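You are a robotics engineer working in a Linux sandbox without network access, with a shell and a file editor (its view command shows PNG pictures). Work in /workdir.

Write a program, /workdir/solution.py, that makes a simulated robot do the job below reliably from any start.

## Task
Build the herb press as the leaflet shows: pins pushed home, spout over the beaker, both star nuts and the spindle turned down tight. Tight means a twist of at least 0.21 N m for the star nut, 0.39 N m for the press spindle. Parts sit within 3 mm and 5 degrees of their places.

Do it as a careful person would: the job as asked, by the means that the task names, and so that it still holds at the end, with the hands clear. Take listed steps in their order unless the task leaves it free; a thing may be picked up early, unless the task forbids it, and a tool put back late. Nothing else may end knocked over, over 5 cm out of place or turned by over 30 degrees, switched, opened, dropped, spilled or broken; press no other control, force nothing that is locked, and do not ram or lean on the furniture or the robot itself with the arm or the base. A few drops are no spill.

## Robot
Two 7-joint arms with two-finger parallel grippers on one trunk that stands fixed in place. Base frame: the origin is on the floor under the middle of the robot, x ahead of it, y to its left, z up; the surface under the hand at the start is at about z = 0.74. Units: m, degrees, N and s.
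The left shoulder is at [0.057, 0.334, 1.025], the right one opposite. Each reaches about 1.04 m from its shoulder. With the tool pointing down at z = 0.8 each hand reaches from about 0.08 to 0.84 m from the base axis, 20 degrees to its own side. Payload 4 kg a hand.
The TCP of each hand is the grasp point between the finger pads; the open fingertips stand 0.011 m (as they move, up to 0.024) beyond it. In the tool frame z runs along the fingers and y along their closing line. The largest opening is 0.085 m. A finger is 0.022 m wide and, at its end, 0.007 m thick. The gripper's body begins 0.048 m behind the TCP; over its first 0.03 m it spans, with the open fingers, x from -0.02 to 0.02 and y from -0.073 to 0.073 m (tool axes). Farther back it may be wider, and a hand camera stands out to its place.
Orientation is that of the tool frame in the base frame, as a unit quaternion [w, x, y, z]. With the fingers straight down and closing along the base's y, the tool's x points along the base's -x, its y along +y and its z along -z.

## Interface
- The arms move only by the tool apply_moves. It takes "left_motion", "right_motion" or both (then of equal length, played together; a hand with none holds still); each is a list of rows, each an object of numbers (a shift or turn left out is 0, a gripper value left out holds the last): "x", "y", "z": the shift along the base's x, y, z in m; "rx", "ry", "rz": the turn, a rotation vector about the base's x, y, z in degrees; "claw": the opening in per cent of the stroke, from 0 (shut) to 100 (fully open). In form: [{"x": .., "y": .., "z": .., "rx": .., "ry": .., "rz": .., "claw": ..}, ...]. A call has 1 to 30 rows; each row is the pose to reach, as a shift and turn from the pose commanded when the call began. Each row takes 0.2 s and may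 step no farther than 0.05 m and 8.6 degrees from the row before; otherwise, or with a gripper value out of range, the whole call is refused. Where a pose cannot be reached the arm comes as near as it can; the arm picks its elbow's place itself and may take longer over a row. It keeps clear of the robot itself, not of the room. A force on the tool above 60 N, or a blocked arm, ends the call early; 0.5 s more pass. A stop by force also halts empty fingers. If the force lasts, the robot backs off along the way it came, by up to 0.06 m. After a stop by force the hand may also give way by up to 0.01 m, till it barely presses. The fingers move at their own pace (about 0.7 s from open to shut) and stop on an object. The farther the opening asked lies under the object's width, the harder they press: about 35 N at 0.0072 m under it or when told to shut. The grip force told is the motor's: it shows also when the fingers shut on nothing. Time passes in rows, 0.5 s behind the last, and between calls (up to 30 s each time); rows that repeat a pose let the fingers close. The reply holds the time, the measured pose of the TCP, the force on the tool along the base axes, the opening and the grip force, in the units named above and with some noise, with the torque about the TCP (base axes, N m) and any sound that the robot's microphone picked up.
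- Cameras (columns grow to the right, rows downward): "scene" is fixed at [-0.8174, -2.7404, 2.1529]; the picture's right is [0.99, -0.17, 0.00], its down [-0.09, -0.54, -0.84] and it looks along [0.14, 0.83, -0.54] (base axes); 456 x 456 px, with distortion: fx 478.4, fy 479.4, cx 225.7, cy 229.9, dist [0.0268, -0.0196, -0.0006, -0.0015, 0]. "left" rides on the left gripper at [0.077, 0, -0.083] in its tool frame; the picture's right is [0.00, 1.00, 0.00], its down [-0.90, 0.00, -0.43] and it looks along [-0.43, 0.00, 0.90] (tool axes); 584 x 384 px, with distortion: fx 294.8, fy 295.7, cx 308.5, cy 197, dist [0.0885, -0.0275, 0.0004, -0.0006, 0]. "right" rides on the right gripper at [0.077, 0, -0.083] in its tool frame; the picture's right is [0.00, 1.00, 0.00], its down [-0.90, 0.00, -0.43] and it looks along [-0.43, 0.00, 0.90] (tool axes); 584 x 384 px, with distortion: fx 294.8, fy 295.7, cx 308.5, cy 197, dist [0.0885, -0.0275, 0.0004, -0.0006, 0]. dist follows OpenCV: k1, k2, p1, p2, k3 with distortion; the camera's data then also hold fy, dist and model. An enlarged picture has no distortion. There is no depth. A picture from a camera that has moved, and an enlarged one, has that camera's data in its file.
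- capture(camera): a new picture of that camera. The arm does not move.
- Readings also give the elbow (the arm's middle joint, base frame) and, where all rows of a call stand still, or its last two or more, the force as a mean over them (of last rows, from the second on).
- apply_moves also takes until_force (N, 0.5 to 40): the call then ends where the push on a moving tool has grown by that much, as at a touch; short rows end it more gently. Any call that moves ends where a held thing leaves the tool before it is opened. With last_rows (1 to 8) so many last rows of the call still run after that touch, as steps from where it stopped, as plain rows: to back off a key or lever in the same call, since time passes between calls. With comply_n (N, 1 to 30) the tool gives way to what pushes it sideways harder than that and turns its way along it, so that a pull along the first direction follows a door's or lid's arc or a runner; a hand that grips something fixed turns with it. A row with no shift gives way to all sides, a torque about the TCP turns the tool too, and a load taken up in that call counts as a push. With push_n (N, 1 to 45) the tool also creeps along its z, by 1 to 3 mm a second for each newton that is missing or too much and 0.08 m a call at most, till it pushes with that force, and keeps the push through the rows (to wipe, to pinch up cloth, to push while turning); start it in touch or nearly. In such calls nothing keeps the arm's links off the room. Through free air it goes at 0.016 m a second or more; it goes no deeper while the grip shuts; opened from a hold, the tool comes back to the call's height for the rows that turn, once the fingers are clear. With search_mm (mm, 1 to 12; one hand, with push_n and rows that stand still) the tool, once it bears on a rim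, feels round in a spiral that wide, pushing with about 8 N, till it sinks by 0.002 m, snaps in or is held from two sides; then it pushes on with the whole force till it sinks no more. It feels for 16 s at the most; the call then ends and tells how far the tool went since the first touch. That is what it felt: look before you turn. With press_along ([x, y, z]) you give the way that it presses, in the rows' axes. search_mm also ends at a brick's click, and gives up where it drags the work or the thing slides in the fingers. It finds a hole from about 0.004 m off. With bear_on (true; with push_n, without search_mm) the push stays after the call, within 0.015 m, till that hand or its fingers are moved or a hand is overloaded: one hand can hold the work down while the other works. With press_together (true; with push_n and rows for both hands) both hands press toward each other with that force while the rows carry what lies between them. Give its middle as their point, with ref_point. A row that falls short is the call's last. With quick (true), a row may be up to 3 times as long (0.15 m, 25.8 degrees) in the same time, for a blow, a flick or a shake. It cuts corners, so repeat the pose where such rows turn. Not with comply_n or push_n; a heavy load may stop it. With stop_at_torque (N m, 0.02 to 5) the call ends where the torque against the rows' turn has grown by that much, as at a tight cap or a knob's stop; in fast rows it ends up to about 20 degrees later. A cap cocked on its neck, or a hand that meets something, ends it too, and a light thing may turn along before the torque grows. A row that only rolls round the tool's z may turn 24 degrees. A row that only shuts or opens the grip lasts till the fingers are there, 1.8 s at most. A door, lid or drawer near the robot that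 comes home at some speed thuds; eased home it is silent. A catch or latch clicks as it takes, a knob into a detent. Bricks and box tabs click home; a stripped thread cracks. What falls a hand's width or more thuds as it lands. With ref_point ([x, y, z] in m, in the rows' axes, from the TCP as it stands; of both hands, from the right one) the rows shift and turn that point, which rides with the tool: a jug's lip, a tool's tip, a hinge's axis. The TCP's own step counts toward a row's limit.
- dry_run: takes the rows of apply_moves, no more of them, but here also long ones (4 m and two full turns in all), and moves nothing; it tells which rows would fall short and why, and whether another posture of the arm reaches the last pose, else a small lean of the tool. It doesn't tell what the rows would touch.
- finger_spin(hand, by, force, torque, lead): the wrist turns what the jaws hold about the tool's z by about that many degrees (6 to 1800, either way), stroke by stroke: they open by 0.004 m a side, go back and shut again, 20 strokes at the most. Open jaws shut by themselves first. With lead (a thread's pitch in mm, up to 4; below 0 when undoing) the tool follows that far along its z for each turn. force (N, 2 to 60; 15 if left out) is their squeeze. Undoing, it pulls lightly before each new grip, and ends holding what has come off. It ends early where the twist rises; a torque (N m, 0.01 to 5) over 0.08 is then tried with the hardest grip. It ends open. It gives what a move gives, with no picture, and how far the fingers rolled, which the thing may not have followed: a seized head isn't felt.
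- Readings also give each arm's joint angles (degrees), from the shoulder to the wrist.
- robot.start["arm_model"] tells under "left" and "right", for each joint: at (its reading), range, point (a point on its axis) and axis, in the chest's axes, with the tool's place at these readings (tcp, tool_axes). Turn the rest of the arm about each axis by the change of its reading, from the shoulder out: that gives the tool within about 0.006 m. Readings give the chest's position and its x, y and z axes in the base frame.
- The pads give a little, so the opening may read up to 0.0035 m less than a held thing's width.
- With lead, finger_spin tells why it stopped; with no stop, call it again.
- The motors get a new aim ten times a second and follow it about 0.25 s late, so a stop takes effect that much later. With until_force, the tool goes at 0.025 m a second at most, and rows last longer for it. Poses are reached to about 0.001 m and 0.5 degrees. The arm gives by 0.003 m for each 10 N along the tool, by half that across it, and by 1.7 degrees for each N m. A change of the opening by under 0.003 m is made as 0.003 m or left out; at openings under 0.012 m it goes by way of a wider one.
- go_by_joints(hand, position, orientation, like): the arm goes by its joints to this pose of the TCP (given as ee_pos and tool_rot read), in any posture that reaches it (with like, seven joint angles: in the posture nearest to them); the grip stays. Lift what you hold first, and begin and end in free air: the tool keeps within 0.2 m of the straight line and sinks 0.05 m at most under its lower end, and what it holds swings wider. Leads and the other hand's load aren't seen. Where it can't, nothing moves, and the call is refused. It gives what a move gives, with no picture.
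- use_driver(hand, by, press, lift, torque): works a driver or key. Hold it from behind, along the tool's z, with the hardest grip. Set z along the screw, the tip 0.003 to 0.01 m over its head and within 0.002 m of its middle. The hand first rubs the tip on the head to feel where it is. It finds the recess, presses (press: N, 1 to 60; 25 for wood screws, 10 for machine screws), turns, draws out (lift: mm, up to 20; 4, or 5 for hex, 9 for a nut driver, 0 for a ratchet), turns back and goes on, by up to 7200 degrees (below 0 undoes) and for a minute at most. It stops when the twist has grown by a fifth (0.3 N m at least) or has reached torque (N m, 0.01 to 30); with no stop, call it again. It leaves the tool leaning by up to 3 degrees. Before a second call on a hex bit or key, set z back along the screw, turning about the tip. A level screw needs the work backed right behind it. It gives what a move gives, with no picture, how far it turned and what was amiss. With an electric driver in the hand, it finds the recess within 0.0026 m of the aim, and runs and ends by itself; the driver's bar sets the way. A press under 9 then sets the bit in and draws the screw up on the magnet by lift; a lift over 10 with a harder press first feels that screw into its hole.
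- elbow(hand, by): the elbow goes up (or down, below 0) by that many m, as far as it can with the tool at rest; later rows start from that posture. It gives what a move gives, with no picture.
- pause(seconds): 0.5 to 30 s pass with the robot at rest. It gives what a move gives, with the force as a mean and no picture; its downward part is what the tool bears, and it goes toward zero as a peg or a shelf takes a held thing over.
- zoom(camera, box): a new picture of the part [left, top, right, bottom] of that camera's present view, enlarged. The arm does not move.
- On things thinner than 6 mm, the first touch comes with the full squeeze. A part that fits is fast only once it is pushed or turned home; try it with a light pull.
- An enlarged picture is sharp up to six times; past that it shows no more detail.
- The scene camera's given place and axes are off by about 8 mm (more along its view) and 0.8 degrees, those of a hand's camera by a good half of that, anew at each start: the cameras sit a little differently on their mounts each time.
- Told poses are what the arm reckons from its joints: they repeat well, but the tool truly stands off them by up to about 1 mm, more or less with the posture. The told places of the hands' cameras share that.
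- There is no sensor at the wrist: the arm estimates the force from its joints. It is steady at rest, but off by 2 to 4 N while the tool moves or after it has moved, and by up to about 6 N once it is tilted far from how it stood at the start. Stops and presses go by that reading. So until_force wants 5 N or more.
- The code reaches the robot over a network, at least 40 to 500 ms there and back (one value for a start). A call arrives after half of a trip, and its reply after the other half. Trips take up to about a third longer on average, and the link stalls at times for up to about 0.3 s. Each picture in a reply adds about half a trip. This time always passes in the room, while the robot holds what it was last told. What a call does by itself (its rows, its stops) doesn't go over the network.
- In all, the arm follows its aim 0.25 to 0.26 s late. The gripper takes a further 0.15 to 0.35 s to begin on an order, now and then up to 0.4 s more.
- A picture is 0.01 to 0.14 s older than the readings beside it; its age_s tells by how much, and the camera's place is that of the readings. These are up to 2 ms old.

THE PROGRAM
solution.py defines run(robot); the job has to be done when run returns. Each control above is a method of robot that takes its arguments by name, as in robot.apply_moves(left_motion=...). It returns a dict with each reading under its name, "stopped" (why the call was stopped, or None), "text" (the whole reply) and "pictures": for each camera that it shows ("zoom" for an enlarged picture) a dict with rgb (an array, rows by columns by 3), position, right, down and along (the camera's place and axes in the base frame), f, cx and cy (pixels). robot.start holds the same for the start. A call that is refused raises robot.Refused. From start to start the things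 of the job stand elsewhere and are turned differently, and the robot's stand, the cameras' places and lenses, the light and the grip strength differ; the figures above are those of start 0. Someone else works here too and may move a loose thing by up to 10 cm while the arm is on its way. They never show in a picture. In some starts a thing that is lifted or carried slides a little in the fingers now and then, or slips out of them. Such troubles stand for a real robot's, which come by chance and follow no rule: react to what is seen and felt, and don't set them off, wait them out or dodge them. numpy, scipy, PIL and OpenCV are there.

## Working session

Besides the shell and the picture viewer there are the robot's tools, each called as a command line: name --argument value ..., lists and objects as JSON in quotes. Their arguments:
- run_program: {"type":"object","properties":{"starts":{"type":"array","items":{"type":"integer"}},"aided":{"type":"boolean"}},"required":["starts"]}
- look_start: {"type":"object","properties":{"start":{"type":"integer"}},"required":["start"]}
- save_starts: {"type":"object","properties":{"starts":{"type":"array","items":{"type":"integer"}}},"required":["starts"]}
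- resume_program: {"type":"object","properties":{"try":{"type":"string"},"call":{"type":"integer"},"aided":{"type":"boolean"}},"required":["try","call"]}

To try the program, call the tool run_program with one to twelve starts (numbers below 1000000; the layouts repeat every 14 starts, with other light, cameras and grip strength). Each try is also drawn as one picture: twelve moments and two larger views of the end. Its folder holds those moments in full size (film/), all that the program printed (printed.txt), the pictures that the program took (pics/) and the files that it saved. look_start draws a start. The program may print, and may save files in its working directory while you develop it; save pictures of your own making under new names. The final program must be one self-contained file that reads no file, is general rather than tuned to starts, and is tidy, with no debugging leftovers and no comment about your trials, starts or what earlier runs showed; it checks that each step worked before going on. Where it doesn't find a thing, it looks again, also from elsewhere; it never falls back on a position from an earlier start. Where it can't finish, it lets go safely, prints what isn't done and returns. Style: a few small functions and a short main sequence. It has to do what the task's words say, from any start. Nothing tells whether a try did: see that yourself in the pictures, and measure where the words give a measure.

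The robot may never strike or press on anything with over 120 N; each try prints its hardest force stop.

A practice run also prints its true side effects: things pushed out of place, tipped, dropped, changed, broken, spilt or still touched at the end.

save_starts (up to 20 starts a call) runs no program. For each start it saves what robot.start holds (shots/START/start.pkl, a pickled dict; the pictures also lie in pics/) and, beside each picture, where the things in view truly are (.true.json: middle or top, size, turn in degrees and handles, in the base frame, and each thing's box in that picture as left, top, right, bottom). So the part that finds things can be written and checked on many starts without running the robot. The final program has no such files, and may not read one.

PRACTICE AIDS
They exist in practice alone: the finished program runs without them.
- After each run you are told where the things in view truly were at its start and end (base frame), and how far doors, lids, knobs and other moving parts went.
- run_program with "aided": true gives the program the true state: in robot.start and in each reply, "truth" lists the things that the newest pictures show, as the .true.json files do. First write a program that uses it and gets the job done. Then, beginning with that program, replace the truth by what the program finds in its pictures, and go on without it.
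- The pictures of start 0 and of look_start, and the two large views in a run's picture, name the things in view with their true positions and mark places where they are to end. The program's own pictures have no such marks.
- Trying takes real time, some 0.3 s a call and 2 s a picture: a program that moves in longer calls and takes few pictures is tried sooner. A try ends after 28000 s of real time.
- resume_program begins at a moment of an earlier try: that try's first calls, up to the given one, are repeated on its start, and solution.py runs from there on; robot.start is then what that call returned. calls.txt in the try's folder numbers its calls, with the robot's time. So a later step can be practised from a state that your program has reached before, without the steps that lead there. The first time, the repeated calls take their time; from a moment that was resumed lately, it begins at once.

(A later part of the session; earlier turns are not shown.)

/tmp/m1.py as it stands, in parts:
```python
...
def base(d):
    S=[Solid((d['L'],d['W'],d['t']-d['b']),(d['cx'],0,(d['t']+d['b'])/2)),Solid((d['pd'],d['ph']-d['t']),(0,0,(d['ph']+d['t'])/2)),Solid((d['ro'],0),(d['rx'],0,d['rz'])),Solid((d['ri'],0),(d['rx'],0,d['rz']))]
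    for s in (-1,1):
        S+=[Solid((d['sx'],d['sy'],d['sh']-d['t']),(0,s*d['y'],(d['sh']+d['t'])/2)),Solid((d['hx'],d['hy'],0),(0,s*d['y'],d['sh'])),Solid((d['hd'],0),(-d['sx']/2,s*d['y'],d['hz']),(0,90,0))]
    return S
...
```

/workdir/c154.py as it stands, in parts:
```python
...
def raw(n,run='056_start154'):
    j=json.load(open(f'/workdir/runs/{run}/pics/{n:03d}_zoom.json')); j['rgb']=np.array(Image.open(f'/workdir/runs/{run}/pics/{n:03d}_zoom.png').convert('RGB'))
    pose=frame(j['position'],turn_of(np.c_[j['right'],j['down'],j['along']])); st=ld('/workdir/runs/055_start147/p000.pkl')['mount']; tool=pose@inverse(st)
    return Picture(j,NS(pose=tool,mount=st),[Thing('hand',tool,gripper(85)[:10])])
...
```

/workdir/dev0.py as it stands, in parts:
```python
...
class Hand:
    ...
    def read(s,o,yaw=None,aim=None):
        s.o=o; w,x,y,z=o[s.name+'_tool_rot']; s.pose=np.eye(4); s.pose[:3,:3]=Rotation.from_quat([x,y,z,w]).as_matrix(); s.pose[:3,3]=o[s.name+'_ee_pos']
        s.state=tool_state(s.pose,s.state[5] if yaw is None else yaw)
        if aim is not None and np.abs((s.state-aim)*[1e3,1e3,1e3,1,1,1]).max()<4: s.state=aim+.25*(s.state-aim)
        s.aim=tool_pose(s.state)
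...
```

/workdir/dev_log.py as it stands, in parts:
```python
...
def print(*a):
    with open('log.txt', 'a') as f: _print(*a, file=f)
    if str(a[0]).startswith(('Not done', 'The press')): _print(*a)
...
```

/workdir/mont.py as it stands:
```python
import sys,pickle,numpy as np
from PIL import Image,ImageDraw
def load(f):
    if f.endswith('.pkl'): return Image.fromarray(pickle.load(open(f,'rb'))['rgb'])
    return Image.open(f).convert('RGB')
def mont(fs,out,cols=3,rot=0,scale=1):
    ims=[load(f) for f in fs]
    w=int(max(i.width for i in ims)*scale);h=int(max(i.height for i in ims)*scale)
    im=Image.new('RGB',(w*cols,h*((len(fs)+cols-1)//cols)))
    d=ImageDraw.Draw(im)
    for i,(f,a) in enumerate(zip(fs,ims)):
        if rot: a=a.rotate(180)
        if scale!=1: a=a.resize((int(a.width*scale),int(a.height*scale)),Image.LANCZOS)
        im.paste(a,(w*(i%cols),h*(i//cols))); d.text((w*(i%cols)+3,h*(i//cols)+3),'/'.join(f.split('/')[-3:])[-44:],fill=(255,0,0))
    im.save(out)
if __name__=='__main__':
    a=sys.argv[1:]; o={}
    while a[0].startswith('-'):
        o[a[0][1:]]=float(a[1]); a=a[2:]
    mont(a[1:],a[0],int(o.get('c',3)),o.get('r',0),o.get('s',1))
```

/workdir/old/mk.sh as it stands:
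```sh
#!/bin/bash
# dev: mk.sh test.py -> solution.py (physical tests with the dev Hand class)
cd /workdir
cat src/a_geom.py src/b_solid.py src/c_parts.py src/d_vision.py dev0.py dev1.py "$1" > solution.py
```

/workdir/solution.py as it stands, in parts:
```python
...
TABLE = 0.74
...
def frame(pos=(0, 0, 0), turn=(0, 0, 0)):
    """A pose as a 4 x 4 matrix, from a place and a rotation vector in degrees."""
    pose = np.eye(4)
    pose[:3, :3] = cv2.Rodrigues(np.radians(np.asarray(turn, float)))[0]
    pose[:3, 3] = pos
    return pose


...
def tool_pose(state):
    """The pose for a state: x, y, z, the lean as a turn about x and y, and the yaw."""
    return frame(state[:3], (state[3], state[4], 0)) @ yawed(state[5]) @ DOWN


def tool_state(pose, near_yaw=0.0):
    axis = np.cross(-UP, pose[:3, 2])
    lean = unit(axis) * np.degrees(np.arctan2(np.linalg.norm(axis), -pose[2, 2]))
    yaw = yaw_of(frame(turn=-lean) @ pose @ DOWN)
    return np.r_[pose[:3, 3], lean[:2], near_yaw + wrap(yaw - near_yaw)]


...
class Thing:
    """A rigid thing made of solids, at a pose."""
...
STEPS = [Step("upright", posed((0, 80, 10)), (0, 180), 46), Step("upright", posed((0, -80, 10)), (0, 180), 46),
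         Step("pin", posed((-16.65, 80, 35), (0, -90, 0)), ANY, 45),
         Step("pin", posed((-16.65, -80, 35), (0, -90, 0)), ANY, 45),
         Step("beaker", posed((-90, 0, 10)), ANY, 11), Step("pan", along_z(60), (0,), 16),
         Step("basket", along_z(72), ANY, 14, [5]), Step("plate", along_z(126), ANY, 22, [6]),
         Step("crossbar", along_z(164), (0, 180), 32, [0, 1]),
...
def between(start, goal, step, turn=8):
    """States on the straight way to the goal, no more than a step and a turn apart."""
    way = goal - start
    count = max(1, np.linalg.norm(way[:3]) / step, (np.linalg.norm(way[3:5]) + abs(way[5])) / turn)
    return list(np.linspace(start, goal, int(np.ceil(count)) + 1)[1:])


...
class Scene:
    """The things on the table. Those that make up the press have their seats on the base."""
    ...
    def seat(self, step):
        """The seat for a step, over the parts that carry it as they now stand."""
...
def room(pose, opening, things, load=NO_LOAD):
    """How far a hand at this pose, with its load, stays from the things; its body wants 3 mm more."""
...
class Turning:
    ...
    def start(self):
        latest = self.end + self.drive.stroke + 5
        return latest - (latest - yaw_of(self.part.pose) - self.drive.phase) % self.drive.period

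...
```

```bash
cd /workdir && cat mk.sh; cat dev_log.py; cat devlib.py
```

```text
#!/bin/bash
# dev: mk.sh [extra files] -> solution.py = src + extras
cd /workdir
cat src/*.py "$@" > solution.py
python3 -m py_compile solution.py && wc -l solution.py


# ---- development only: saves every picture and fit, logs calls
import pickle as _pickle, time as _time, traceback as _tb
np.set_printoptions(precision=2, suppress=True, linewidth=200)
_S = dict(n=0, t=0, calls=0, fits=0, truth=None, el=[9, -9])
_KIND={'steel upright':'upright','locking pin':'pin','small beaker':'beaker','juice pan':'pan','perforated basket':'basket','pressure plate':'plate','press crossbar':'crossbar','star nut':'nut','press spindle':'spindle','drilled rest':'rest','herb press base':'base','pin cradle':'cradle','leaflet':'leaflet'}
_print = print
def print(*a):
    with open('log.txt', 'a') as f: _print(*a, file=f)
    if str(a[0]).startswith(('Not done', 'The press')): _print(*a)
def _log(*a): print('[c%d t%d p%d]' % (_S['calls'], _S['t'], _S['n'] - 1), *a)
class _Robot:
    def __init__(s, r): s.r = r; s.start = r.start; s.Refused = r.Refused
    def __getattr__(s, n):
        def f(**k):
            _S['calls'] += 1
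            try: o = getattr(s.r, n)(**k)
            except s.r.Refused as e: _log('REFUSED', n, str(e)[:150]); raise
            _S['t'] = o.get('time', _S['t']); _S['last'] = o
            if n == 'apply_moves': _S['M'] = _S.get('M', [])[-20:] + [(o['left_moment'][2], o['right_moment'][2])]
            if n != 'zoom': _S['joints'] = [o.get(h + '_joint angles') for h in ('left', 'right')]
            opts = {a: b for a, b in k.items() if 'motion' not in a and a != 'press_along'}
            if o.get('stopped') and not ('until_force' in k and 'as much as was asked' in o['stopped']): _log('stop', opts, str(o['stopped'])[:20 if 'as much as was asked' in o['stopped'] else 250])
            elif 'search_mm' in k: _log('search', [l for l in o['text'].split('\n') if not l.startswith(('left_', 'right_', 'time', 'chest'))])
            for key in o:
                if 'sound' in key and o[key]: _log('SOUND', o[key])
            if 'back' in o['text'].split('time:')[0]: _log('TEXT', o['text'].split('time:')[0][:300])
            if 'left_elbow' in o:
                _S['el'] = [min(_S['el'][0], o['left_elbow'][1], -o['right_elbow'][1]), max(_S['el'][1], o['left_elbow'][1], -o['right_elbow'][1])]
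                for h in ('left', 'right'):
                    j = o[h + '_joint angles']
                    if h + '_motion' in k and (abs(j[6]) > 173 or abs(j[4]) > 150 or not 5 < j[5] < 115 or j[3] > 143.5): _log('JOINTS', h, j)
            return o
        return f
_look = Arm.look
def _saved_look(self, *a, **k):
    p = _look(self, *a, **k); o = _S['last']
    d = dict(o['pictures']['zoom']); d.update(tool=self.pose, mount=self.mount, hand=self.name, width=self.opening / 1000,
        screens=[(t.pose, round(t.solids[0].pose[1, 3] * 2000 - 7)) for t in p.screens], truth=o.get('truth'))
    p.number = _S['n']; _pickle.dump(d, open(f"p{_S['n']:03d}.pkl", 'wb')); _S['n'] += 1
    return p
Arm.look = _saved_look
_fit = fit
def fit(things, pictures, plays, others, *reach, **k):
    before = [(t.kind, t.pose) for t in things]; pb = [p.pose for p in pictures]
    out = _fit(things, pictures, plays, others, *reach, **k)
    if not _S.get('tracking'): _S['shares'] = dict(zip(things, out))
    if len(pictures) < 3 and (len(pictures) == 1 or len(things) > 1):
        ix = {m: ('t', things.index(m)) if m in things else ('p', pictures.index(m)) for pl in plays for m in pl.axes}
        _pickle.dump(dict(before=before, after=[(t.kind, t.pose) for t in things], others=[(t.kind, t.pose) for t in others], shares=out, reach=reach,
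            plays=[(pl.spread, [(ix[m], ax) for m, ax in pl.axes.items()]) for pl in plays],
            pics=[(p.number, b, p.pose) for p, b in zip(pictures, pb)]), open(f"f{pictures[0].number:03d}.pkl", 'wb'))
    return out
def _d(a, b): m = inverse(a) @ b; return np.r_[m[:3, 3] * 1000, turn_of(m)].round(1)
def _wrap(cls, name, after):
    old = getattr(cls, name)
    def new(self, *a, **k):
        pre = [x.pose for x in a if isinstance(x, Thing)]; t0 = _time.process_time()
        try: out = old(self, *a, **k)
        except Failed as e: _log('FAILED in', name, ':', e, {t.kind: round(float(s), 2) for t, s in _S.get('shares', {}).items()} if name in ('observe', 'confirm') else ''); raise
        after(self, out, pre, _time.process_time() - t0, *a); return out
    setattr(cls, name, new)
_wrap(Job, 'confirm', lambda j, o, pre, dt, arm, part: _log(' confirm %.2f' % _S['shares'][part], _d(pre[0], part.pose), 'w%.1f' % arm.opening))
_wrap(Job, 'observe', lambda j, o, pre, dt, arm, part, *a: _log(' observe %.2f base %.2f' % (_S['shares'].get(part, 0), _S['shares'].get(j.scene.base, 0)), _d(pre[0], part.pose), 'base', j.scene.base.place[:2] * 1000, round(yaw_of(j.scene.base.pose), 2)))
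_wrap(Job, 'plan', lambda j, o, pre, dt, step: _log('PLAN', step.kind, o.arm.name, 'w', o.grip.width, o.part.place[:2] * 1000, o.arm.state_for(o.part.pose @ o.grasp)[3:].round(), o.arm.state_for(o.target @ o.grasp)[3:].round(), 'cost %.1f cpu %.1f' % (o.cost, dt)))
_wrap(Job, 'insert', lambda j, o, pre, dt, arm, step, target: _log(' insert', o, _d(target, arm.load.pose), 'F', arm.force))
_wrap(Job, 'mount', lambda j, o, pre, dt, step: _log('SEATED', step.kind, _d(j.scene.base.pose @ step.seat, j.scene.built[-1].pose), 'cpu %.0f' % dt))
_wrap(Job, 'calibrate', lambda j, o, pre, dt, *a: _log('mounts', [np.r_[a.mount[:3, 3] * 1000, turn_of(a.mount)] for a in j.arms], _S['shares'].values()))
_wrap(Scene, 'search', lambda s, o, pre, dt, *a: _log('found %.0fs' % dt, ' '.join('%s(%d,%d)' % (t.kind, *(t.place[:2] * 1000)) for t in s.things if t not in s.built)))
_wrap(Turning, 'wring', lambda t, o, pre, dt: _log(' wring', o, t.part.kind, ' '.join('%.2f' % m[t.arm.side < 0] for m in _S['M'][-8:]), 'w %.1f' % t.arm.opening))
_wrap(Turning, 'stroke', lambda t, o, pre, dt, floor: o and _log('TIGHT', t.part.kind, t.arm.name, 'lean', t.lean, 'over floor %.1f' % ((t.part.place[2] - floor) * 1000)))
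_wrap(Job, 'relocate', lambda j, o, pre, dt, plan: _log('RELOCATED', plan.part.kind, plan.arm.origin[:2, 3] * 1000, '->', plan.part.place[:2] * 1000, 'cost %.1f' % plan.cost))
_go = Arm.go
def _logged_go(self, *a, **k):
    load = self.load
    try: return _go(self, *a, **k)
    except Failed as e:
        if load and not self.load: _log('SLIP', load.kind, 'at', (load.place * 1000).round(), 'from', (self.origin[:3, 3] * 1000).round(), 'w %.1f' % self.opening, 't since lift %.0f' % (_S['t'] - _S.get('lift', 0)))
        raise
Arm.go = _logged_go
_wrap(Arm, 'hold', lambda a, o, pre, dt, *r: _S.update(lift=_S['t']))
_track = Scene.track
def track(s, part, hand, *pictures):
    before = part.pose; tool = hand.pose; _S['tracking'] = 1; _track(s, part, hand, *pictures); out = part.pose is not before; _S['tracking'] = 0
    _pickle.dump(dict(kind=part.kind, before=before, after=part.pose, tool=tool, others=[(t.kind, t.pose) for t in s.without(part)], pics=[p.number for p in pictures]), open(f"t{pictures[0].number:03d}.pkl", 'wb'))
    if out: _log('SLID', part.kind, _d(inverse(tool) @ before @ inverse(before) @ tool, inverse(tool) @ part.pose @ inverse(before) @ tool), 't since lift %.0f' % (_S['t'] - _S.get('lift', 0)))
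    return out
Scene.track = track
_settle = Arm.settle_elbow
def _settled(a, most=360):
    j = a.posture(a.pose)[0]; d = np.abs(j - a.joints).max(); _S['set'] = _S.get('set', 0) + (16 < d < most)
    if d > 50: _log('POSTURE', 'skipped' if d >= most else 'reset', a.name, [f.name for f in _tb.extract_stack()[-7:-1] if f.name != 'new'], a.load and a.load.kind, a.pose[:3, 3], np.round(a.joints), j.round())
    _settle(a, most)
Arm.settle_elbow = _settled
_run = run
def run(robot):
    try: _run(_Robot(robot))
    except Exception: _log(_tb.format_exc()[-900:]); _print('CRASH')
    _log('END elbows', _S['el'], 'settles', _S.get('set'), 'cpu %.0f' % _time.process_time())
_wrap(Scene, 'tell_ends', lambda s, o, pre, dt, part, P: (part.kind != 'crossbar' or pre[0] is not part.pose) and _log('ENDS', part.kind, 'kept' if pre[0] is part.pose else 'FLIPPED', round(tilt_of(part.pose))))
import pickle,glob,sys,time,re
from PIL import Image
for f in sorted(glob.glob('/workdir/src/*.py')): exec(compile(open(f).read(),f,'exec'))
from types import SimpleNamespace as NS
np.set_printoptions(precision=4,suppress=True,linewidth=170)
def overlay(pic,things,scale=1,others=()):
    im=cv2.resize(pic.rgb,None,fx=scale,fy=scale,interpolation=cv2.INTER_CUBIC)
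    for t in things:
        o=Outline(t,pic,[x for x in (*things,*others) if x is not t])
        for u,v in ((o.pixels()+.5)*scale-.5): cv2.circle(im,(int(round(u*16)),int(round(v*16))),10,(255,0,255),-1,cv2.LINE_AA,4)
    return im
def sheet(ims,out,cols=3):
    h=max(i.shape[0] for i in ims);w=max(i.shape[1] for i in ims)
    o=np.zeros((h*((len(ims)+cols-1)//cols),w*cols,3),np.uint8)
    for k,i in enumerate(ims): o[h*(k//cols):h*(k//cols)+i.shape[0],w*(k%cols):w*(k%cols)+i.shape[1]]=i
    Image.fromarray(o).save(out)
def ld(f): return pickle.load(open(f,'rb'))
def pic(f):
    d=ld(f); p=Picture(d,NS(pose=d['tool'],mount=d['mount'],name=d['hand']),[Thing('hand',P,gripper(w)) for P,w in d['screens']]); p.truth=d.get('truth'); p.d=d; return p
def pics(run): return [pic(f) for f in sorted(glob.glob(f'/workdir/runs/{run}/p[0-9]*.pkl'))]
KIND={'steel upright':'upright','locking pin':'pin','small beaker':'beaker','juice pan':'pan','perforated basket':'basket','pressure plate':'plate','press crossbar':'crossbar','star nut':'nut','press spindle':'spindle','drilled rest':'rest','herb press base':'base','pin cradle':'cradle','leaflet':'leaflet'}
def true_pose(t):
    k=KIND[t['name']]; x,y,z=t['centre']; P=yawed(t['yaw']+90,(x,y,TABLE))
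    if k=='base': return P@frame((.0325,0,0))
    if k=='pan': return P@frame((.0165,0,0))
    if k=='upright': return P@frame((0,0,.008))
    if k=='pin': return P@frame((-.006,0,.0173),(0,-90,0))
    if k=='spindle' and t['tilt']>45: return P@frame((0,0,.0105),(0,-85,0))@frame((0,0,-.0445))
    return P
def truths(ts):
    out=[]
    for t in ts:
        k=KIND[t['name']]; P=true_pose(t)
        if not any(o.kind==k and np.linalg.norm(o.place-P[:3,3])<.02 for o in out): out.append(Thing(k,P))
    return out
def loadfit(run,n):
    f=ld(f'/workdir/runs/{run}/f{n:03d}.pkl'); P=[pic(f'/workdir/runs/{run}/p{k:03d}.pkl') for k,_,_ in f['pics']]
    return f,P
def showfit(run,n,scale=1):
    f,P=loadfit(run,n); T=[Thing(k,p) for k,p in f['after']]; O=[Thing(k,p) for k,p in f['others']]
    for p,(_,b,a) in zip(P,f['pics']): p.pose=a
    return [overlay(p,T,scale,O) for p in P]
def refit(run,n,**kw):
    f,P=loadfit(run,n); T=[Thing(k,p) for k,p in f['before']]; O=[Thing(k,p) for k,p in f['others']]
    for p,(_,b,a) in zip(P,f['pics']): p.pose=b
    plays=[]
    for spread,members in f['plays']:
        pl=Play([],[0]*6); pl.spread=spread; pl.axes={(T if w=='t' else P)[i]:ax for (w,i),ax in members}; plays.append(pl)
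    return T,P,plays,O,f
def shapefit(kind,make,x0,cases,rounds=4,prior=1.0,reach=.001,show=True):
    """cases: list of (T,P,plays,O); joint Gauss-Newton over the shape's parameters and all plays"""
    x=np.array(x0,float)
    def put(x):
        S=make(*x)
        for T,*_ in cases:
            for t in T:
                if t.kind==kind: t.solids=S; t.body=[s for s in S if not s.mark]
    for r in range(rounds):
        put(x); N=np.eye(len(x))/prior**2; b=(np.array(x0)-x)/prior**2; sh=[]
        for T,P,plays,O in cases:
            s=fit(T,P,plays,O,[reach]*len(T)) ; A=[];R=[];W=[]
            for t in T:
                if t.kind==kind: sh.append(s[T.index(t)])
                for p in P:
                    oth=[o for o in (*T,*O) if o is not t]; o=Outline(t,p,oth)
                    if not len(o.points): continue
                    o.match(0); J=np.zeros((len(o.points),len(x)))
                    if t.kind==kind:
                        for k in range(len(x)):
                            o2=Outline(Thing(kind,t.pose,make(*(x+1e-3*np.eye(len(x))[k]))),p,oth)
                            if len(o2.points)==len(o.points): J[:,k]=((o2.pixels()-o.pixels())*o.normals).sum(1)/1e-3
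                    places=apply(t.pose,o.points); local=apply(inverse(p.pose),places)
                    pull=np.c_[o.normals,-(o.normals*local[:,:2]).sum(1)/local[:,2]]; pull=(pull*p.f/local[:,2:])@p.pose[:3,:3].T
                    A.append(np.hstack([J]+[q.lever(t,places,pull)-q.lever(p,places,pull) for q in plays])); R.append(o.misses()); W.append(o.weight/(1+(o.misses()/1.5)**2)**2/2.25)
            A,R,W=np.vstack(A),np.hstack(R),np.hstack(W); H=(A.T*W)@A; g=(A.T*W)@R; n=len(x); C=inverse(H[n:,n:]+np.eye(len(H)-n))
            N+=H[:n,:n]-H[:n,n:]@C@H[n:,:n]; b+=g[:n]-H[:n,n:]@C@g[n:]
        x=x+np.linalg.solve(N,b)
        if show: print(x.round(2),np.round(sh,2))
    put(x); return x
def hitview(p,T,O,half=.03,out=380,gamma=.55,dots=True):
    u,v=p.project(T.centre); h=half*p.scale(T.centre); M=np.array([[out/2/h,0,out/2-u*out/2/h],[0,out/2/h,out/2-v*out/2/h]])
    im=np.uint8(255*(cv2.warpAffine(p.rgb,M,(out,out),flags=cv2.INTER_CUBIC)/255.)**gamma); o=Outline(T,p,O)
    if len(o.points) and dots:
        o.match(0)
        for (u,v),h in zip(o.pixels()@M[:,:2].T+M[:,2],o.hits()): cv2.circle(im,(int(u*16),int(v*16)),24,(int(255*(1-h)),int(255*h),0),-1,cv2.LINE_AA,4)
        cv2.putText(im,'%.2f n%d'%(o.hits().mean(),len(o.points)),(4,16),0,.5,(0,0,255),1)
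    return im
```

```bash
cd /workdir && cat > t/look170.py <<'E'
import numpy as np
def run(robot):
    o = robot.pause(seconds=0.5)
    print(robot.start.get('stopped'))
    print(robot.start['text'][:1500])
    for c in ('left', 'right'):
        o = robot.capture(camera=c)
        for t in o.get('truth') or []:
            if t['name'] in ('herb press base', 'small beaker', 'steel upright'): print(c, t['name'], t.get('centre'), t.get('yaw'))
    cam = robot.capture(camera='scene')['pictures']['scene']
    d = np.array([0.68, 0.03, 0.92]) - cam['position']
    u, v = cam['cx'] + cam['f'] * (d @ cam['right']) / (d @ cam['along']), cam['cy'] + cam['f'] * (d @ cam['down']) / (d @ cam['along'])
    robot.zoom(camera='scene', box=[round(u - 40), round(v - 40), round(u + 40), round(v + 40)])
    robot.zoom(camera='left', box=[160, 40, 460, 240])
E
cp t/look170.py solution.py
```

```text
(no output)
```

resume_program --try "063_start170" --call 342 --aided true

```text
start 170: the program ran to its end; ended at 486 s after 6 calls; force stops 0; side effects: press upright0 is still touched; picture: runs/064_start170/film.png
truly, at the start (base frame, m): steel upright middle [0.639, 0.492, 0.838], turned -94.0 degrees; locking pin middle [0.561, -0.283, 0.757], turned -56.0 degrees; steel upright middle [0.635, 0.437, 0.838], turned -94.0 degrees; locking pin middle [0.592, -0.329, 0.757], turned -56.0 degrees; small beaker middle [0.768, -0.01, 0.765], turned -125.0 degrees; juice pan middle [0.582, -0.113, 0.756], turned -6.0 degrees; perforated basket middle [0.752, -0.2, 0.775], turned 81.0 degrees; pressure plate middle [0.461, 0.138, 0.756], turned -156.0 degrees; press crossbar middle [0.489, 0.246, 0.748], turned 177.0 degrees; star nut middle [0.425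, 0.317, 0.75], turned 38.0 degrees; star nut middle [0.535, 0.366, 0.75], turned 25.0 degrees; press spindle middle [0.721, 0.296, 0.751], turned -19.0 degrees; drilled rest middle [0.633, 0.407, 0.76], turned -94.0 degrees; herb press base middle [0.616, 0.1, 0.774], turned -90.0 degrees; pin cradle middle [0.573, -0.31, 0.749], turned -56.0 degrees
truly, at the end (base frame, m): steel upright middle [0.712, 0.018, 0.841], turned -69.0 degrees; locking pin middle [0.7, 0.012, 0.774], turned -69.0 degrees; steel upright middle [0.655, 0.166, 0.841], turned -69.0 degrees; locking pin middle [0.644, 0.162, 0.774], turned -69.0 degrees; small beaker middle [0.771, -0.012, 0.765], turned -127.0 degrees; juice pan middle [0.584, -0.123, 0.756], turned -19.0 degrees; perforated basket middle [0.752, -0.2, 0.775], turned 81.0 degrees; pressure plate middle [0.461, 0.138, 0.756], turned -156.0 degrees; press crossbar middle [0.489, 0.246, 0.748], turned 177.0 degrees; star nut middle [0.425, 0.317, 0.75], turned 38.0 degrees; star nut middle [0.535, 0.366, 0.75], turned 25.0 degrees; press spindle middle [0.721, 0.296, 0.751], turned -19.0 degrees; herb press base middle [0.652, 0.08, 0.774], turned -70.0 degrees; leaflet middle [0.953, 0.103, 0.873], turned -93.0 degrees; drilled rest middle [0.633, 0.407, 0.76], turned -94.0 degrees; pin cradle middle [0.572, -0.309, 0.749], turned -56.0 degrees
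None
time: 484.9
left_ee_pos: [0.5482, 0.3834, 1.0422]
left_tool_rot: [0.177, 0.559, 0.8, -0.126]
left_force: [-2.5, 2.1, -1.7]
left_moment: [-0.29, -0.47, 0.07]
left_gripper_width: 0.0847
left_finger_force: 0.0
left_joint angles: [-45.4, 29.6, -38.6, 80.1, -7.2, 72.2, -96.9]
left_elbow: [0.1991, 0.4801, 1.393]
right_ee_pos: [0.7223, -0.0245, 0.922]
right_tool_rot: [-0.169, 0.971, 0.123, 0.114]
right_force: [1.0, -2.8, -0.5]
right_moment: [-0.3, 0.35, -0.08]
right_gripper_width: 0.0544
right_finger_force: 0.1
right_joint angles: [5.1, 56.7, -35.7, 50.8, 16.0, 60.0, -13.2]
right_elbow: [0.409, -0.3061, 1.2589]
right joints allow a turn about the tool's z of: [180.0, -200.0]
chest position: [0.0001, -0.0002, 1.0247]
chest axes: [[1.0, 0.0, 0.0], [0.0, 1.0, 0.0001], [0.0, -0.0001, 1.0]]
left steel upright [0.712, 0.018, 0.841] -69.0
left steel upright [0.655, 0.166, 0.841] -69.0
left small beaker [0.771, -0.012, 0.765] -127.0
left herb press base [0.652, 0.08, 0.774] -70.0
right steel upright [0.712, 0.018, 0.841] -69.0
right steel upright [0.655, 0.166, 0.841] -69.0
right small beaker [0.771, -0.012, 0.765] -127.0
right herb press base [0.652, 0.08, 0.774] -70.0
```

resume_program --try "063_start170" --call 341 --aided true

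```text
start 170: the program ran to its end; ended at 485 s after 6 calls; force stops 0; side effects: press upright0 is still touched; picture: runs/065_start170/film.png
truly, at the start (base frame, m): steel upright middle [0.639, 0.492, 0.838], turned -94.0 degrees; locking pin middle [0.561, -0.283, 0.757], turned -56.0 degrees; steel upright middle [0.635, 0.437, 0.838], turned -94.0 degrees; locking pin middle [0.592, -0.329, 0.757], turned -56.0 degrees; small beaker middle [0.768, -0.01, 0.765], turned -125.0 degrees; juice pan middle [0.582, -0.113, 0.756], turned -6.0 degrees; perforated basket middle [0.752, -0.2, 0.775], turned 81.0 degrees; pressure plate middle [0.461, 0.138, 0.756], turned -156.0 degrees; press crossbar middle [0.489, 0.246, 0.748], turned 177.0 degrees; star nut middle [0.425, 0.317, 0.75], turned 38.0 degrees; star nut middle [0.535, 0.366, 0.75], turned 25.0 degrees; press spindle middle [0.721, 0.296, 0.751], turned -19.0 degrees; drilled rest middle [0.633, 0.407, 0.76], turned -94.0 degrees; herb press base middle [0.616, 0.1, 0.774], turned -90.0 degrees; pin cradle middle [0.573, -0.31, 0.749], turned -56.0 degrees
truly, at the end (base frame, m): steel upright middle [0.706, 0.016, 0.841], turned -71.0 degrees; locking pin middle [0.694, 0.011, 0.774], turned -71.0 degrees; steel upright middle [0.654, 0.168, 0.841], turned -71.0 degrees; locking pin middle [0.643, 0.164, 0.774], turned -71.0 degrees; small beaker middle [0.771, -0.012, 0.765], turned -127.0 degrees; juice pan middle [0.584, -0.121, 0.756], turned -15.0 degrees; perforated basket middle [0.752, -0.2, 0.775], turned 81.0 degrees; pressure plate middle [0.461, 0.138, 0.756], turned -156.0 degrees; press crossbar middle [0.489, 0.246, 0.748], turned 177.0 degrees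; star nut middle [0.425, 0.317, 0.75], turned 38.0 degrees; star nut middle [0.535, 0.366, 0.75], turned 25.0 degrees; press spindle middle [0.721, 0.296, 0.751], turned -19.0 degrees; herb press base middle [0.649, 0.081, 0.774], turned -72.0 degrees; leaflet middle [0.953, 0.103, 0.873], turned -93.0 degrees; drilled rest middle [0.633, 0.407, 0.76], turned -94.0 degrees; pin cradle middle [0.572, -0.309, 0.749], turned -56.0 degrees
None
time: 483.6
left_ee_pos: [0.548, 0.3834, 1.0422]
left_tool_rot: [0.178, 0.559, 0.8, -0.125]
left_force: [-1.2, 2.2, -1.7]
left_moment: [-0.35, -0.26, 0.05]
left_gripper_width: 0.0847
left_finger_force: 0.0
left_joint angles: [-45.4, 29.6, -38.6, 80.1, -7.2, 72.2, -96.9]
left_elbow: [0.1991, 0.4801, 1.393]
right_ee_pos: [0.6961, -0.0172, 0.9139]
right_tool_rot: [-0.254, 0.967, 0.009, -0.021]
right_force: [-10.3, -3.0, -6.0]
right_moment: [-0.27, 0.24, 0.05]
right_gripper_width: 0.0296
right_finger_force: 0.1
right_joint angles: [2.9, 63.7, -39.5, 40.6, 6.7, 73.6, -20.7]
right_elbow: [0.435, -0.3181, 1.2149]
right joints allow a turn about the tool's z of: [170.0, -210.0]
chest position: [-0.0, -0.0001, 1.0247]
chest axes: [[1.0, 0.0, 0.0001], [0.0, 1.0, 0.0], [-0.0001, 0.0, 1.0]]
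left steel upright [0.706, 0.016, 0.841] -71.0
left steel upright [0.654, 0.168, 0.841] -71.0
left small beaker [0.771, -0.012, 0.765] -127.0
left herb press base [0.649, 0.081, 0.774] -72.0
right steel upright [0.706, 0.016, 0.841] -71.0
right steel upright [0.654, 0.168, 0.841] -71.0
right small beaker [0.771, -0.012, 0.765] -127.0
right herb press base [0.649, 0.081, 0.774] -72.0
```

```bash
cd /workdir && cp old/solution_final3.py solution.py; ls runs/064_start170/pics runs/065_start170/pics; python3 mont.py -c 3 -s 0.8 v/a.png $(ls runs/065_start170/pics/*.png | tail -5 | grep -v scene | tail -3) $(ls runs/064_start170/pics/*.png | tail -5| grep -v scene | tail -3)
```

```text
runs/064_start170/pics:
388_left.json
388_left.png
389_right.json
389_right.png
390_scene.json
390_scene.png
391_zoom.json
391_zoom.png
392_zoom.json
392_zoom.png

runs/065_start170/pics:
387_left.json
387_left.png
388_right.json
388_right.png
389_scene.json
389_scene.png
390_zoom.json
390_zoom.png
391_zoom.json
391_zoom.png
```

View /workdir/v/a.png

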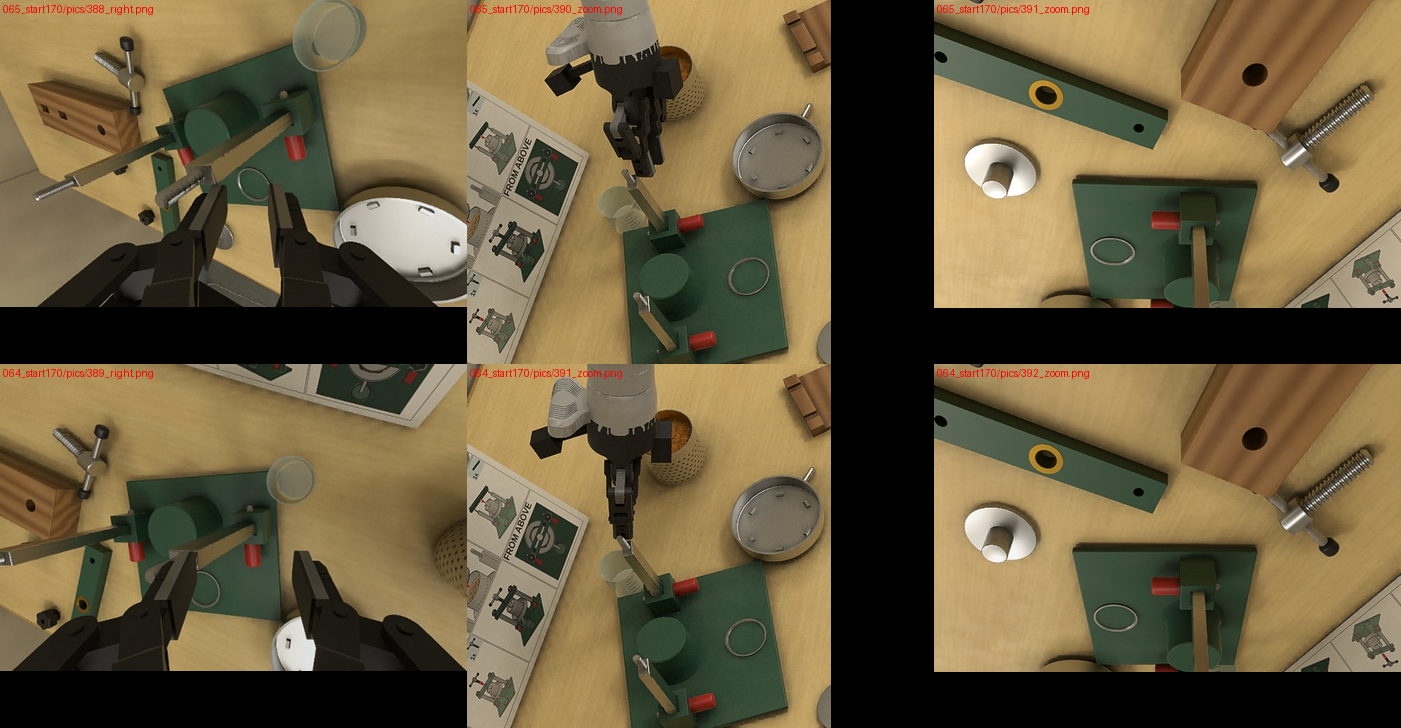

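```bash
cd /workdir && sed -n 84,204p solution.py; cat > leg170.py <<'E'
exec(open('/workdir/c154.py').read().split("def data")[0])
p=raw(381,'063_start170')
S=Scene(); S.base.pose=frame((.6485,.1,TABLE)); T=[Thing(s.kind,S.seat(s)) for s in STEPS[:4]]; S.things+=T
a=tool_state(p.tool,-180); print(a,[t.place for t in T])
q=[-0.254, 0.967, 0.009, -0.021]; E=frame([0.6961, -0.0172, 0.9139],Rotation.from_quat(q[1:]+q[:1]).as_rotvec(degrees=True)); print(tool_state(E,-180))
b=a.copy(); b[0]+=.08; b[2]=.92
for s in [a]+between(a,b,.006): print(s[:3],[round(1000*room(tool_pose(s),w,S.things),1) for w in (24,30)])
E
python3 leg170.py
```

```text
class Solid:
    """A box, or a cylinder along its own z. Sizes are in mm. A flat one is only a mark to be seen."""

    def __init__(self, size, at, turn=(0, 0, 0), bore=0, lobes=0, rims=(-1, 1), clear=False):
        self.round = len(size) == 2
        self.half = np.array([size[0], size[-2], size[-1]]) / 2000
        self.pose = frame(np.array(at) / 1000, turn)
        self.back = inverse(self.pose)
        self.bore, self.lobes, self.rims, self.clear = bore / 2000, lobes / 1000, rims, clear
        self.mark, self.extent = size[-1] == 0, np.abs(self.pose[:3, :3]) @ self.half

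    def distance(self, points):
        p = apply(self.back, points)
        gaps = np.abs(p) - self.half
        if self.round:
            radius = np.hypot(p[:, 0], p[:, 1])
            wall = np.maximum(radius - self.half[0], self.bore - radius if self.bore else -1)
            gaps = np.c_[wall, gaps[:, 2]]
        return np.linalg.norm(np.maximum(gaps, 0), axis=1) + np.minimum(gaps.max(axis=1), 0)

    def hides(self, eye, points):
        """Which of the points it screens from the eye; a camera's own housing does not count."""
        start = apply(self.back, eye)
        way = apply(self.back, points) - start
        way[np.abs(way) < 1e-9] = 1e-9
        half = self.half - [self.lobes * 2, self.lobes * 2, 0] - 0.0003
        ends = np.array([(-half - start) / way, (half - start) / way])
        enter = np.maximum(ends.min(axis=0).max(axis=1), 0.03 / np.linalg.norm(way, axis=1))
        leave = np.minimum(ends.max(axis=0).min(axis=1), 1)
        if not self.round:
            return enter < leave
        flat = (way[:, :2] ** 2).sum(axis=1)
        middle = -way[:, :2] @ start[:2] / flat
        miss = start[:2] @ start[:2] - middle ** 2 * flat
        outer, inner = (np.sqrt(np.maximum(r ** 2 - miss, 0) / flat) for r in (half[0], self.bore + 0.0003))
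        enter, leave = np.maximum(enter, middle - outer), np.minimum(leave, middle + outer)
        through_bore = (self.bore > 0) & (enter >= middle - inner) & (leave <= middle + inner)
        return (enter < leave) & ~through_bore

    def edges(self, eye, step):
        """Points on its edges and its outline as seen from the eye, with their directions; fewer along a slender box."""
        curves = []
        radius, _, height = self.half
        if self.round:
            angle = np.linspace(0, 2 * np.pi, max(16, int(2 * np.pi * radius / step)) + 1)
            outer = radius - self.lobes * (1 - np.cos(6 * angle))
            rims = [(outer, height), (self.bore, height)] if 1 in self.rims else []
            rims += [(outer, -height)] if -1 in self.rims and height else []
            curves += [np.c_[r * np.cos(angle), r * np.sin(angle), 0 * angle + z] for r, z in rims if np.any(r)]
            seen_from, rim = apply(self.back, eye)[:2], np.c_[outer * np.cos(angle), outer * np.sin(angle)]
            if np.hypot(*seen_from) > 1.5 * radius and height:
                aside = wrap(bearing_of(seen_from - rim) - bearing_of(seen_from))
                curves += [np.linspace([x, y, -height], [x, y, height], int(2 * height / step) + 3)
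                           for x, y in rim[[aside.argmin(), aside.argmax()]]]
        elif self.rims:
            corners = {(x, y, z) for x in (-1, 1) for y in (-1, 1) for z in ((0,) if self.mark else (-1, 1))}
            for corner in sorted(corners):
                for axis in np.flatnonzero(np.array(corner) < 0):
                    start = corner * self.half
                    end = np.where(np.arange(3) == axis, -start, start)
                    length = 2 * min(self.half[axis], 2 * np.median(self.half))
                    curves.append(np.linspace(start, end, int(length / step) + 3))
        points = np.vstack([(c[1:] + c[:-1]) / 2 for c in curves] + [np.zeros((0, 3))])
        ways = np.vstack([unit(np.diff(c, axis=0)) for c in curves] + [np.zeros((0, 3))])
        return apply(self.pose, points), ways @ self.pose[:3, :3].T

    @lru_cache(None)
    def skin(self, step):
        """Points all over its surface."""
        axes = [np.linspace(-h, h, int(np.ceil(2 * h / step)) + 1) for h in self.half]
        grid = np.stack(np.meshgrid(*axes), axis=-1).reshape(-1, 3)
        grid = grid[np.isclose(np.abs(grid), self.half).any(axis=1)]
        if self.round:
            radius = np.maximum(np.hypot(grid[:, 0], grid[:, 1]), 1e-9)
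            wanted = np.maximum(np.abs(grid[:, :2]).max(axis=1), self.bore)
            grid[:, :2] *= (wanted / radius)[:, None]
        return apply(self.pose, grid)


class Thing:
    """A rigid thing made of solids, at a pose."""

    def __init__(self, kind, pose, solids=None):
        self.kind, self.pose, self.solids = kind, pose, solids or SHAPES[kind]
        self.body = [s for s in self.solids if not s.mark]
        corners = np.array([s.pose[:3, 3] + sign * s.extent for s in self.body for sign in SIDES])
        self.middle = (corners.min(axis=0) + corners.max(axis=0)) / 2
        self.radius = np.linalg.norm(np.ptp(corners, axis=0)) / 2

    @property
    def place(self):
        return self.pose[:3, 3]

    @property
    def centre(self):
        return apply(self.pose, self.middle)

    def distance(self, points, limit=0.02):
        """The least distance from the points to it, up to a limit."""
        points = points[np.square(points - self.centre) @ np.ones(3) < (self.radius + limit) ** 2]
        points, gaps = (points - self.place) @ self.pose[:3, :3], [limit]
        for solid in self.body if len(points) else ():
            x, y, z = (np.abs(points - solid.pose[:3, 3]) < solid.extent + limit).T
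            if len(near := points[x & y & z]):
                gaps.append(solid.distance(near).min())
        return min(gaps)

    def skin(self, step=0.004):
        return apply(self.pose, np.vstack([solid.skin(step) for solid in self.body]))

    def gap(self, others):
        """How far it is from the nearest of the others; below zero, how deep it is in one."""
        points = np.vstack([self.skin(), apply(self.pose, self.body[0].pose[:3, 3])])
        return min([0.02] + [other.distance(points) for other in others])

    def hides(self, eye, points):
        back = inverse(self.pose)
        eye, points = apply(back, eye), apply(back, points)
        return np.any([s.hides(eye, points) & (not s.clear) for s in self.body], axis=0)
[   0.6237   -0.0171    0.8407   29.9139    1.1004 -179.6965] [array([0.6485, 0.18  , 0.75  ]), array([0.6485, 0.02  , 0.75  ]), array([0.6319, 0.18  , 0.775 ]), array([0.6319, 0.02  , 0.775 ])]
[   0.6961   -0.0172    0.9139   29.4051    2.7069 -178.9335]
[ 0.6237 -0.0171  0.8407] [np.float64(-4.3), np.float64(-4.3)]
[ 0.6279 -0.0171  0.8448] [np.float64(-3.8), np.float64(-3.6)]
[ 0.6321 -0.0171  0.849 ] [np.float64(-2.3), np.float64(-3.8)]
[ 0.6363 -0.0171  0.8532] [np.float64(-3.5), np.float64(-4.5)]
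[ 0.6405 -0.0171  0.8574] [np.float64(-3.4), np.float64(-4.3)]
[ 0.6447 -0.0171  0.8615] [np.float64(-3.4), np.float64(-4.1)]
[ 0.649  -0.0171  0.8657] [np.float64(-3.4), np.float64(-3.9)]
[ 0.6532 -0.0171  0.8699] [np.float64(-3.3), np.float64(-3.9)]
[ 0.6574 -0.0171  0.8741] [np.float64(-3.3), np.float64(-4.1)]
[ 0.6616 -0.0171  0.8782] [np.float64(-3.3), np.float64(-4.2)]
[ 0.6658 -0.0171  0.8824] [np.float64(-0.1), np.float64(-0.1)]
[ 0.67   -0.0171  0.8866] [np.float64(4.1), np.float64(4.1)]
[ 0.6742 -0.0171  0.8908] [np.float64(8.3), np.float64(8.3)]
[ 0.6784 -0.0171  0.8949] [np.float64(12.5), np.float64(12.5)]
[ 0.6826 -0.0171  0.8991] [np.float64(16.7), np.float64(16.7)]
[ 0.6868 -0.0171  0.9033] [17.0, 17.0]
[ 0.6911 -0.0171  0.9075] [17.0, 17.0]
[ 0.6953 -0.0171  0.9116] [17.0, 17.0]
[ 0.6995 -0.0171  0.9158] [17.0, 17.0]
[ 0.7037 -0.0171  0.92  ] [17.0, 17.0]
```

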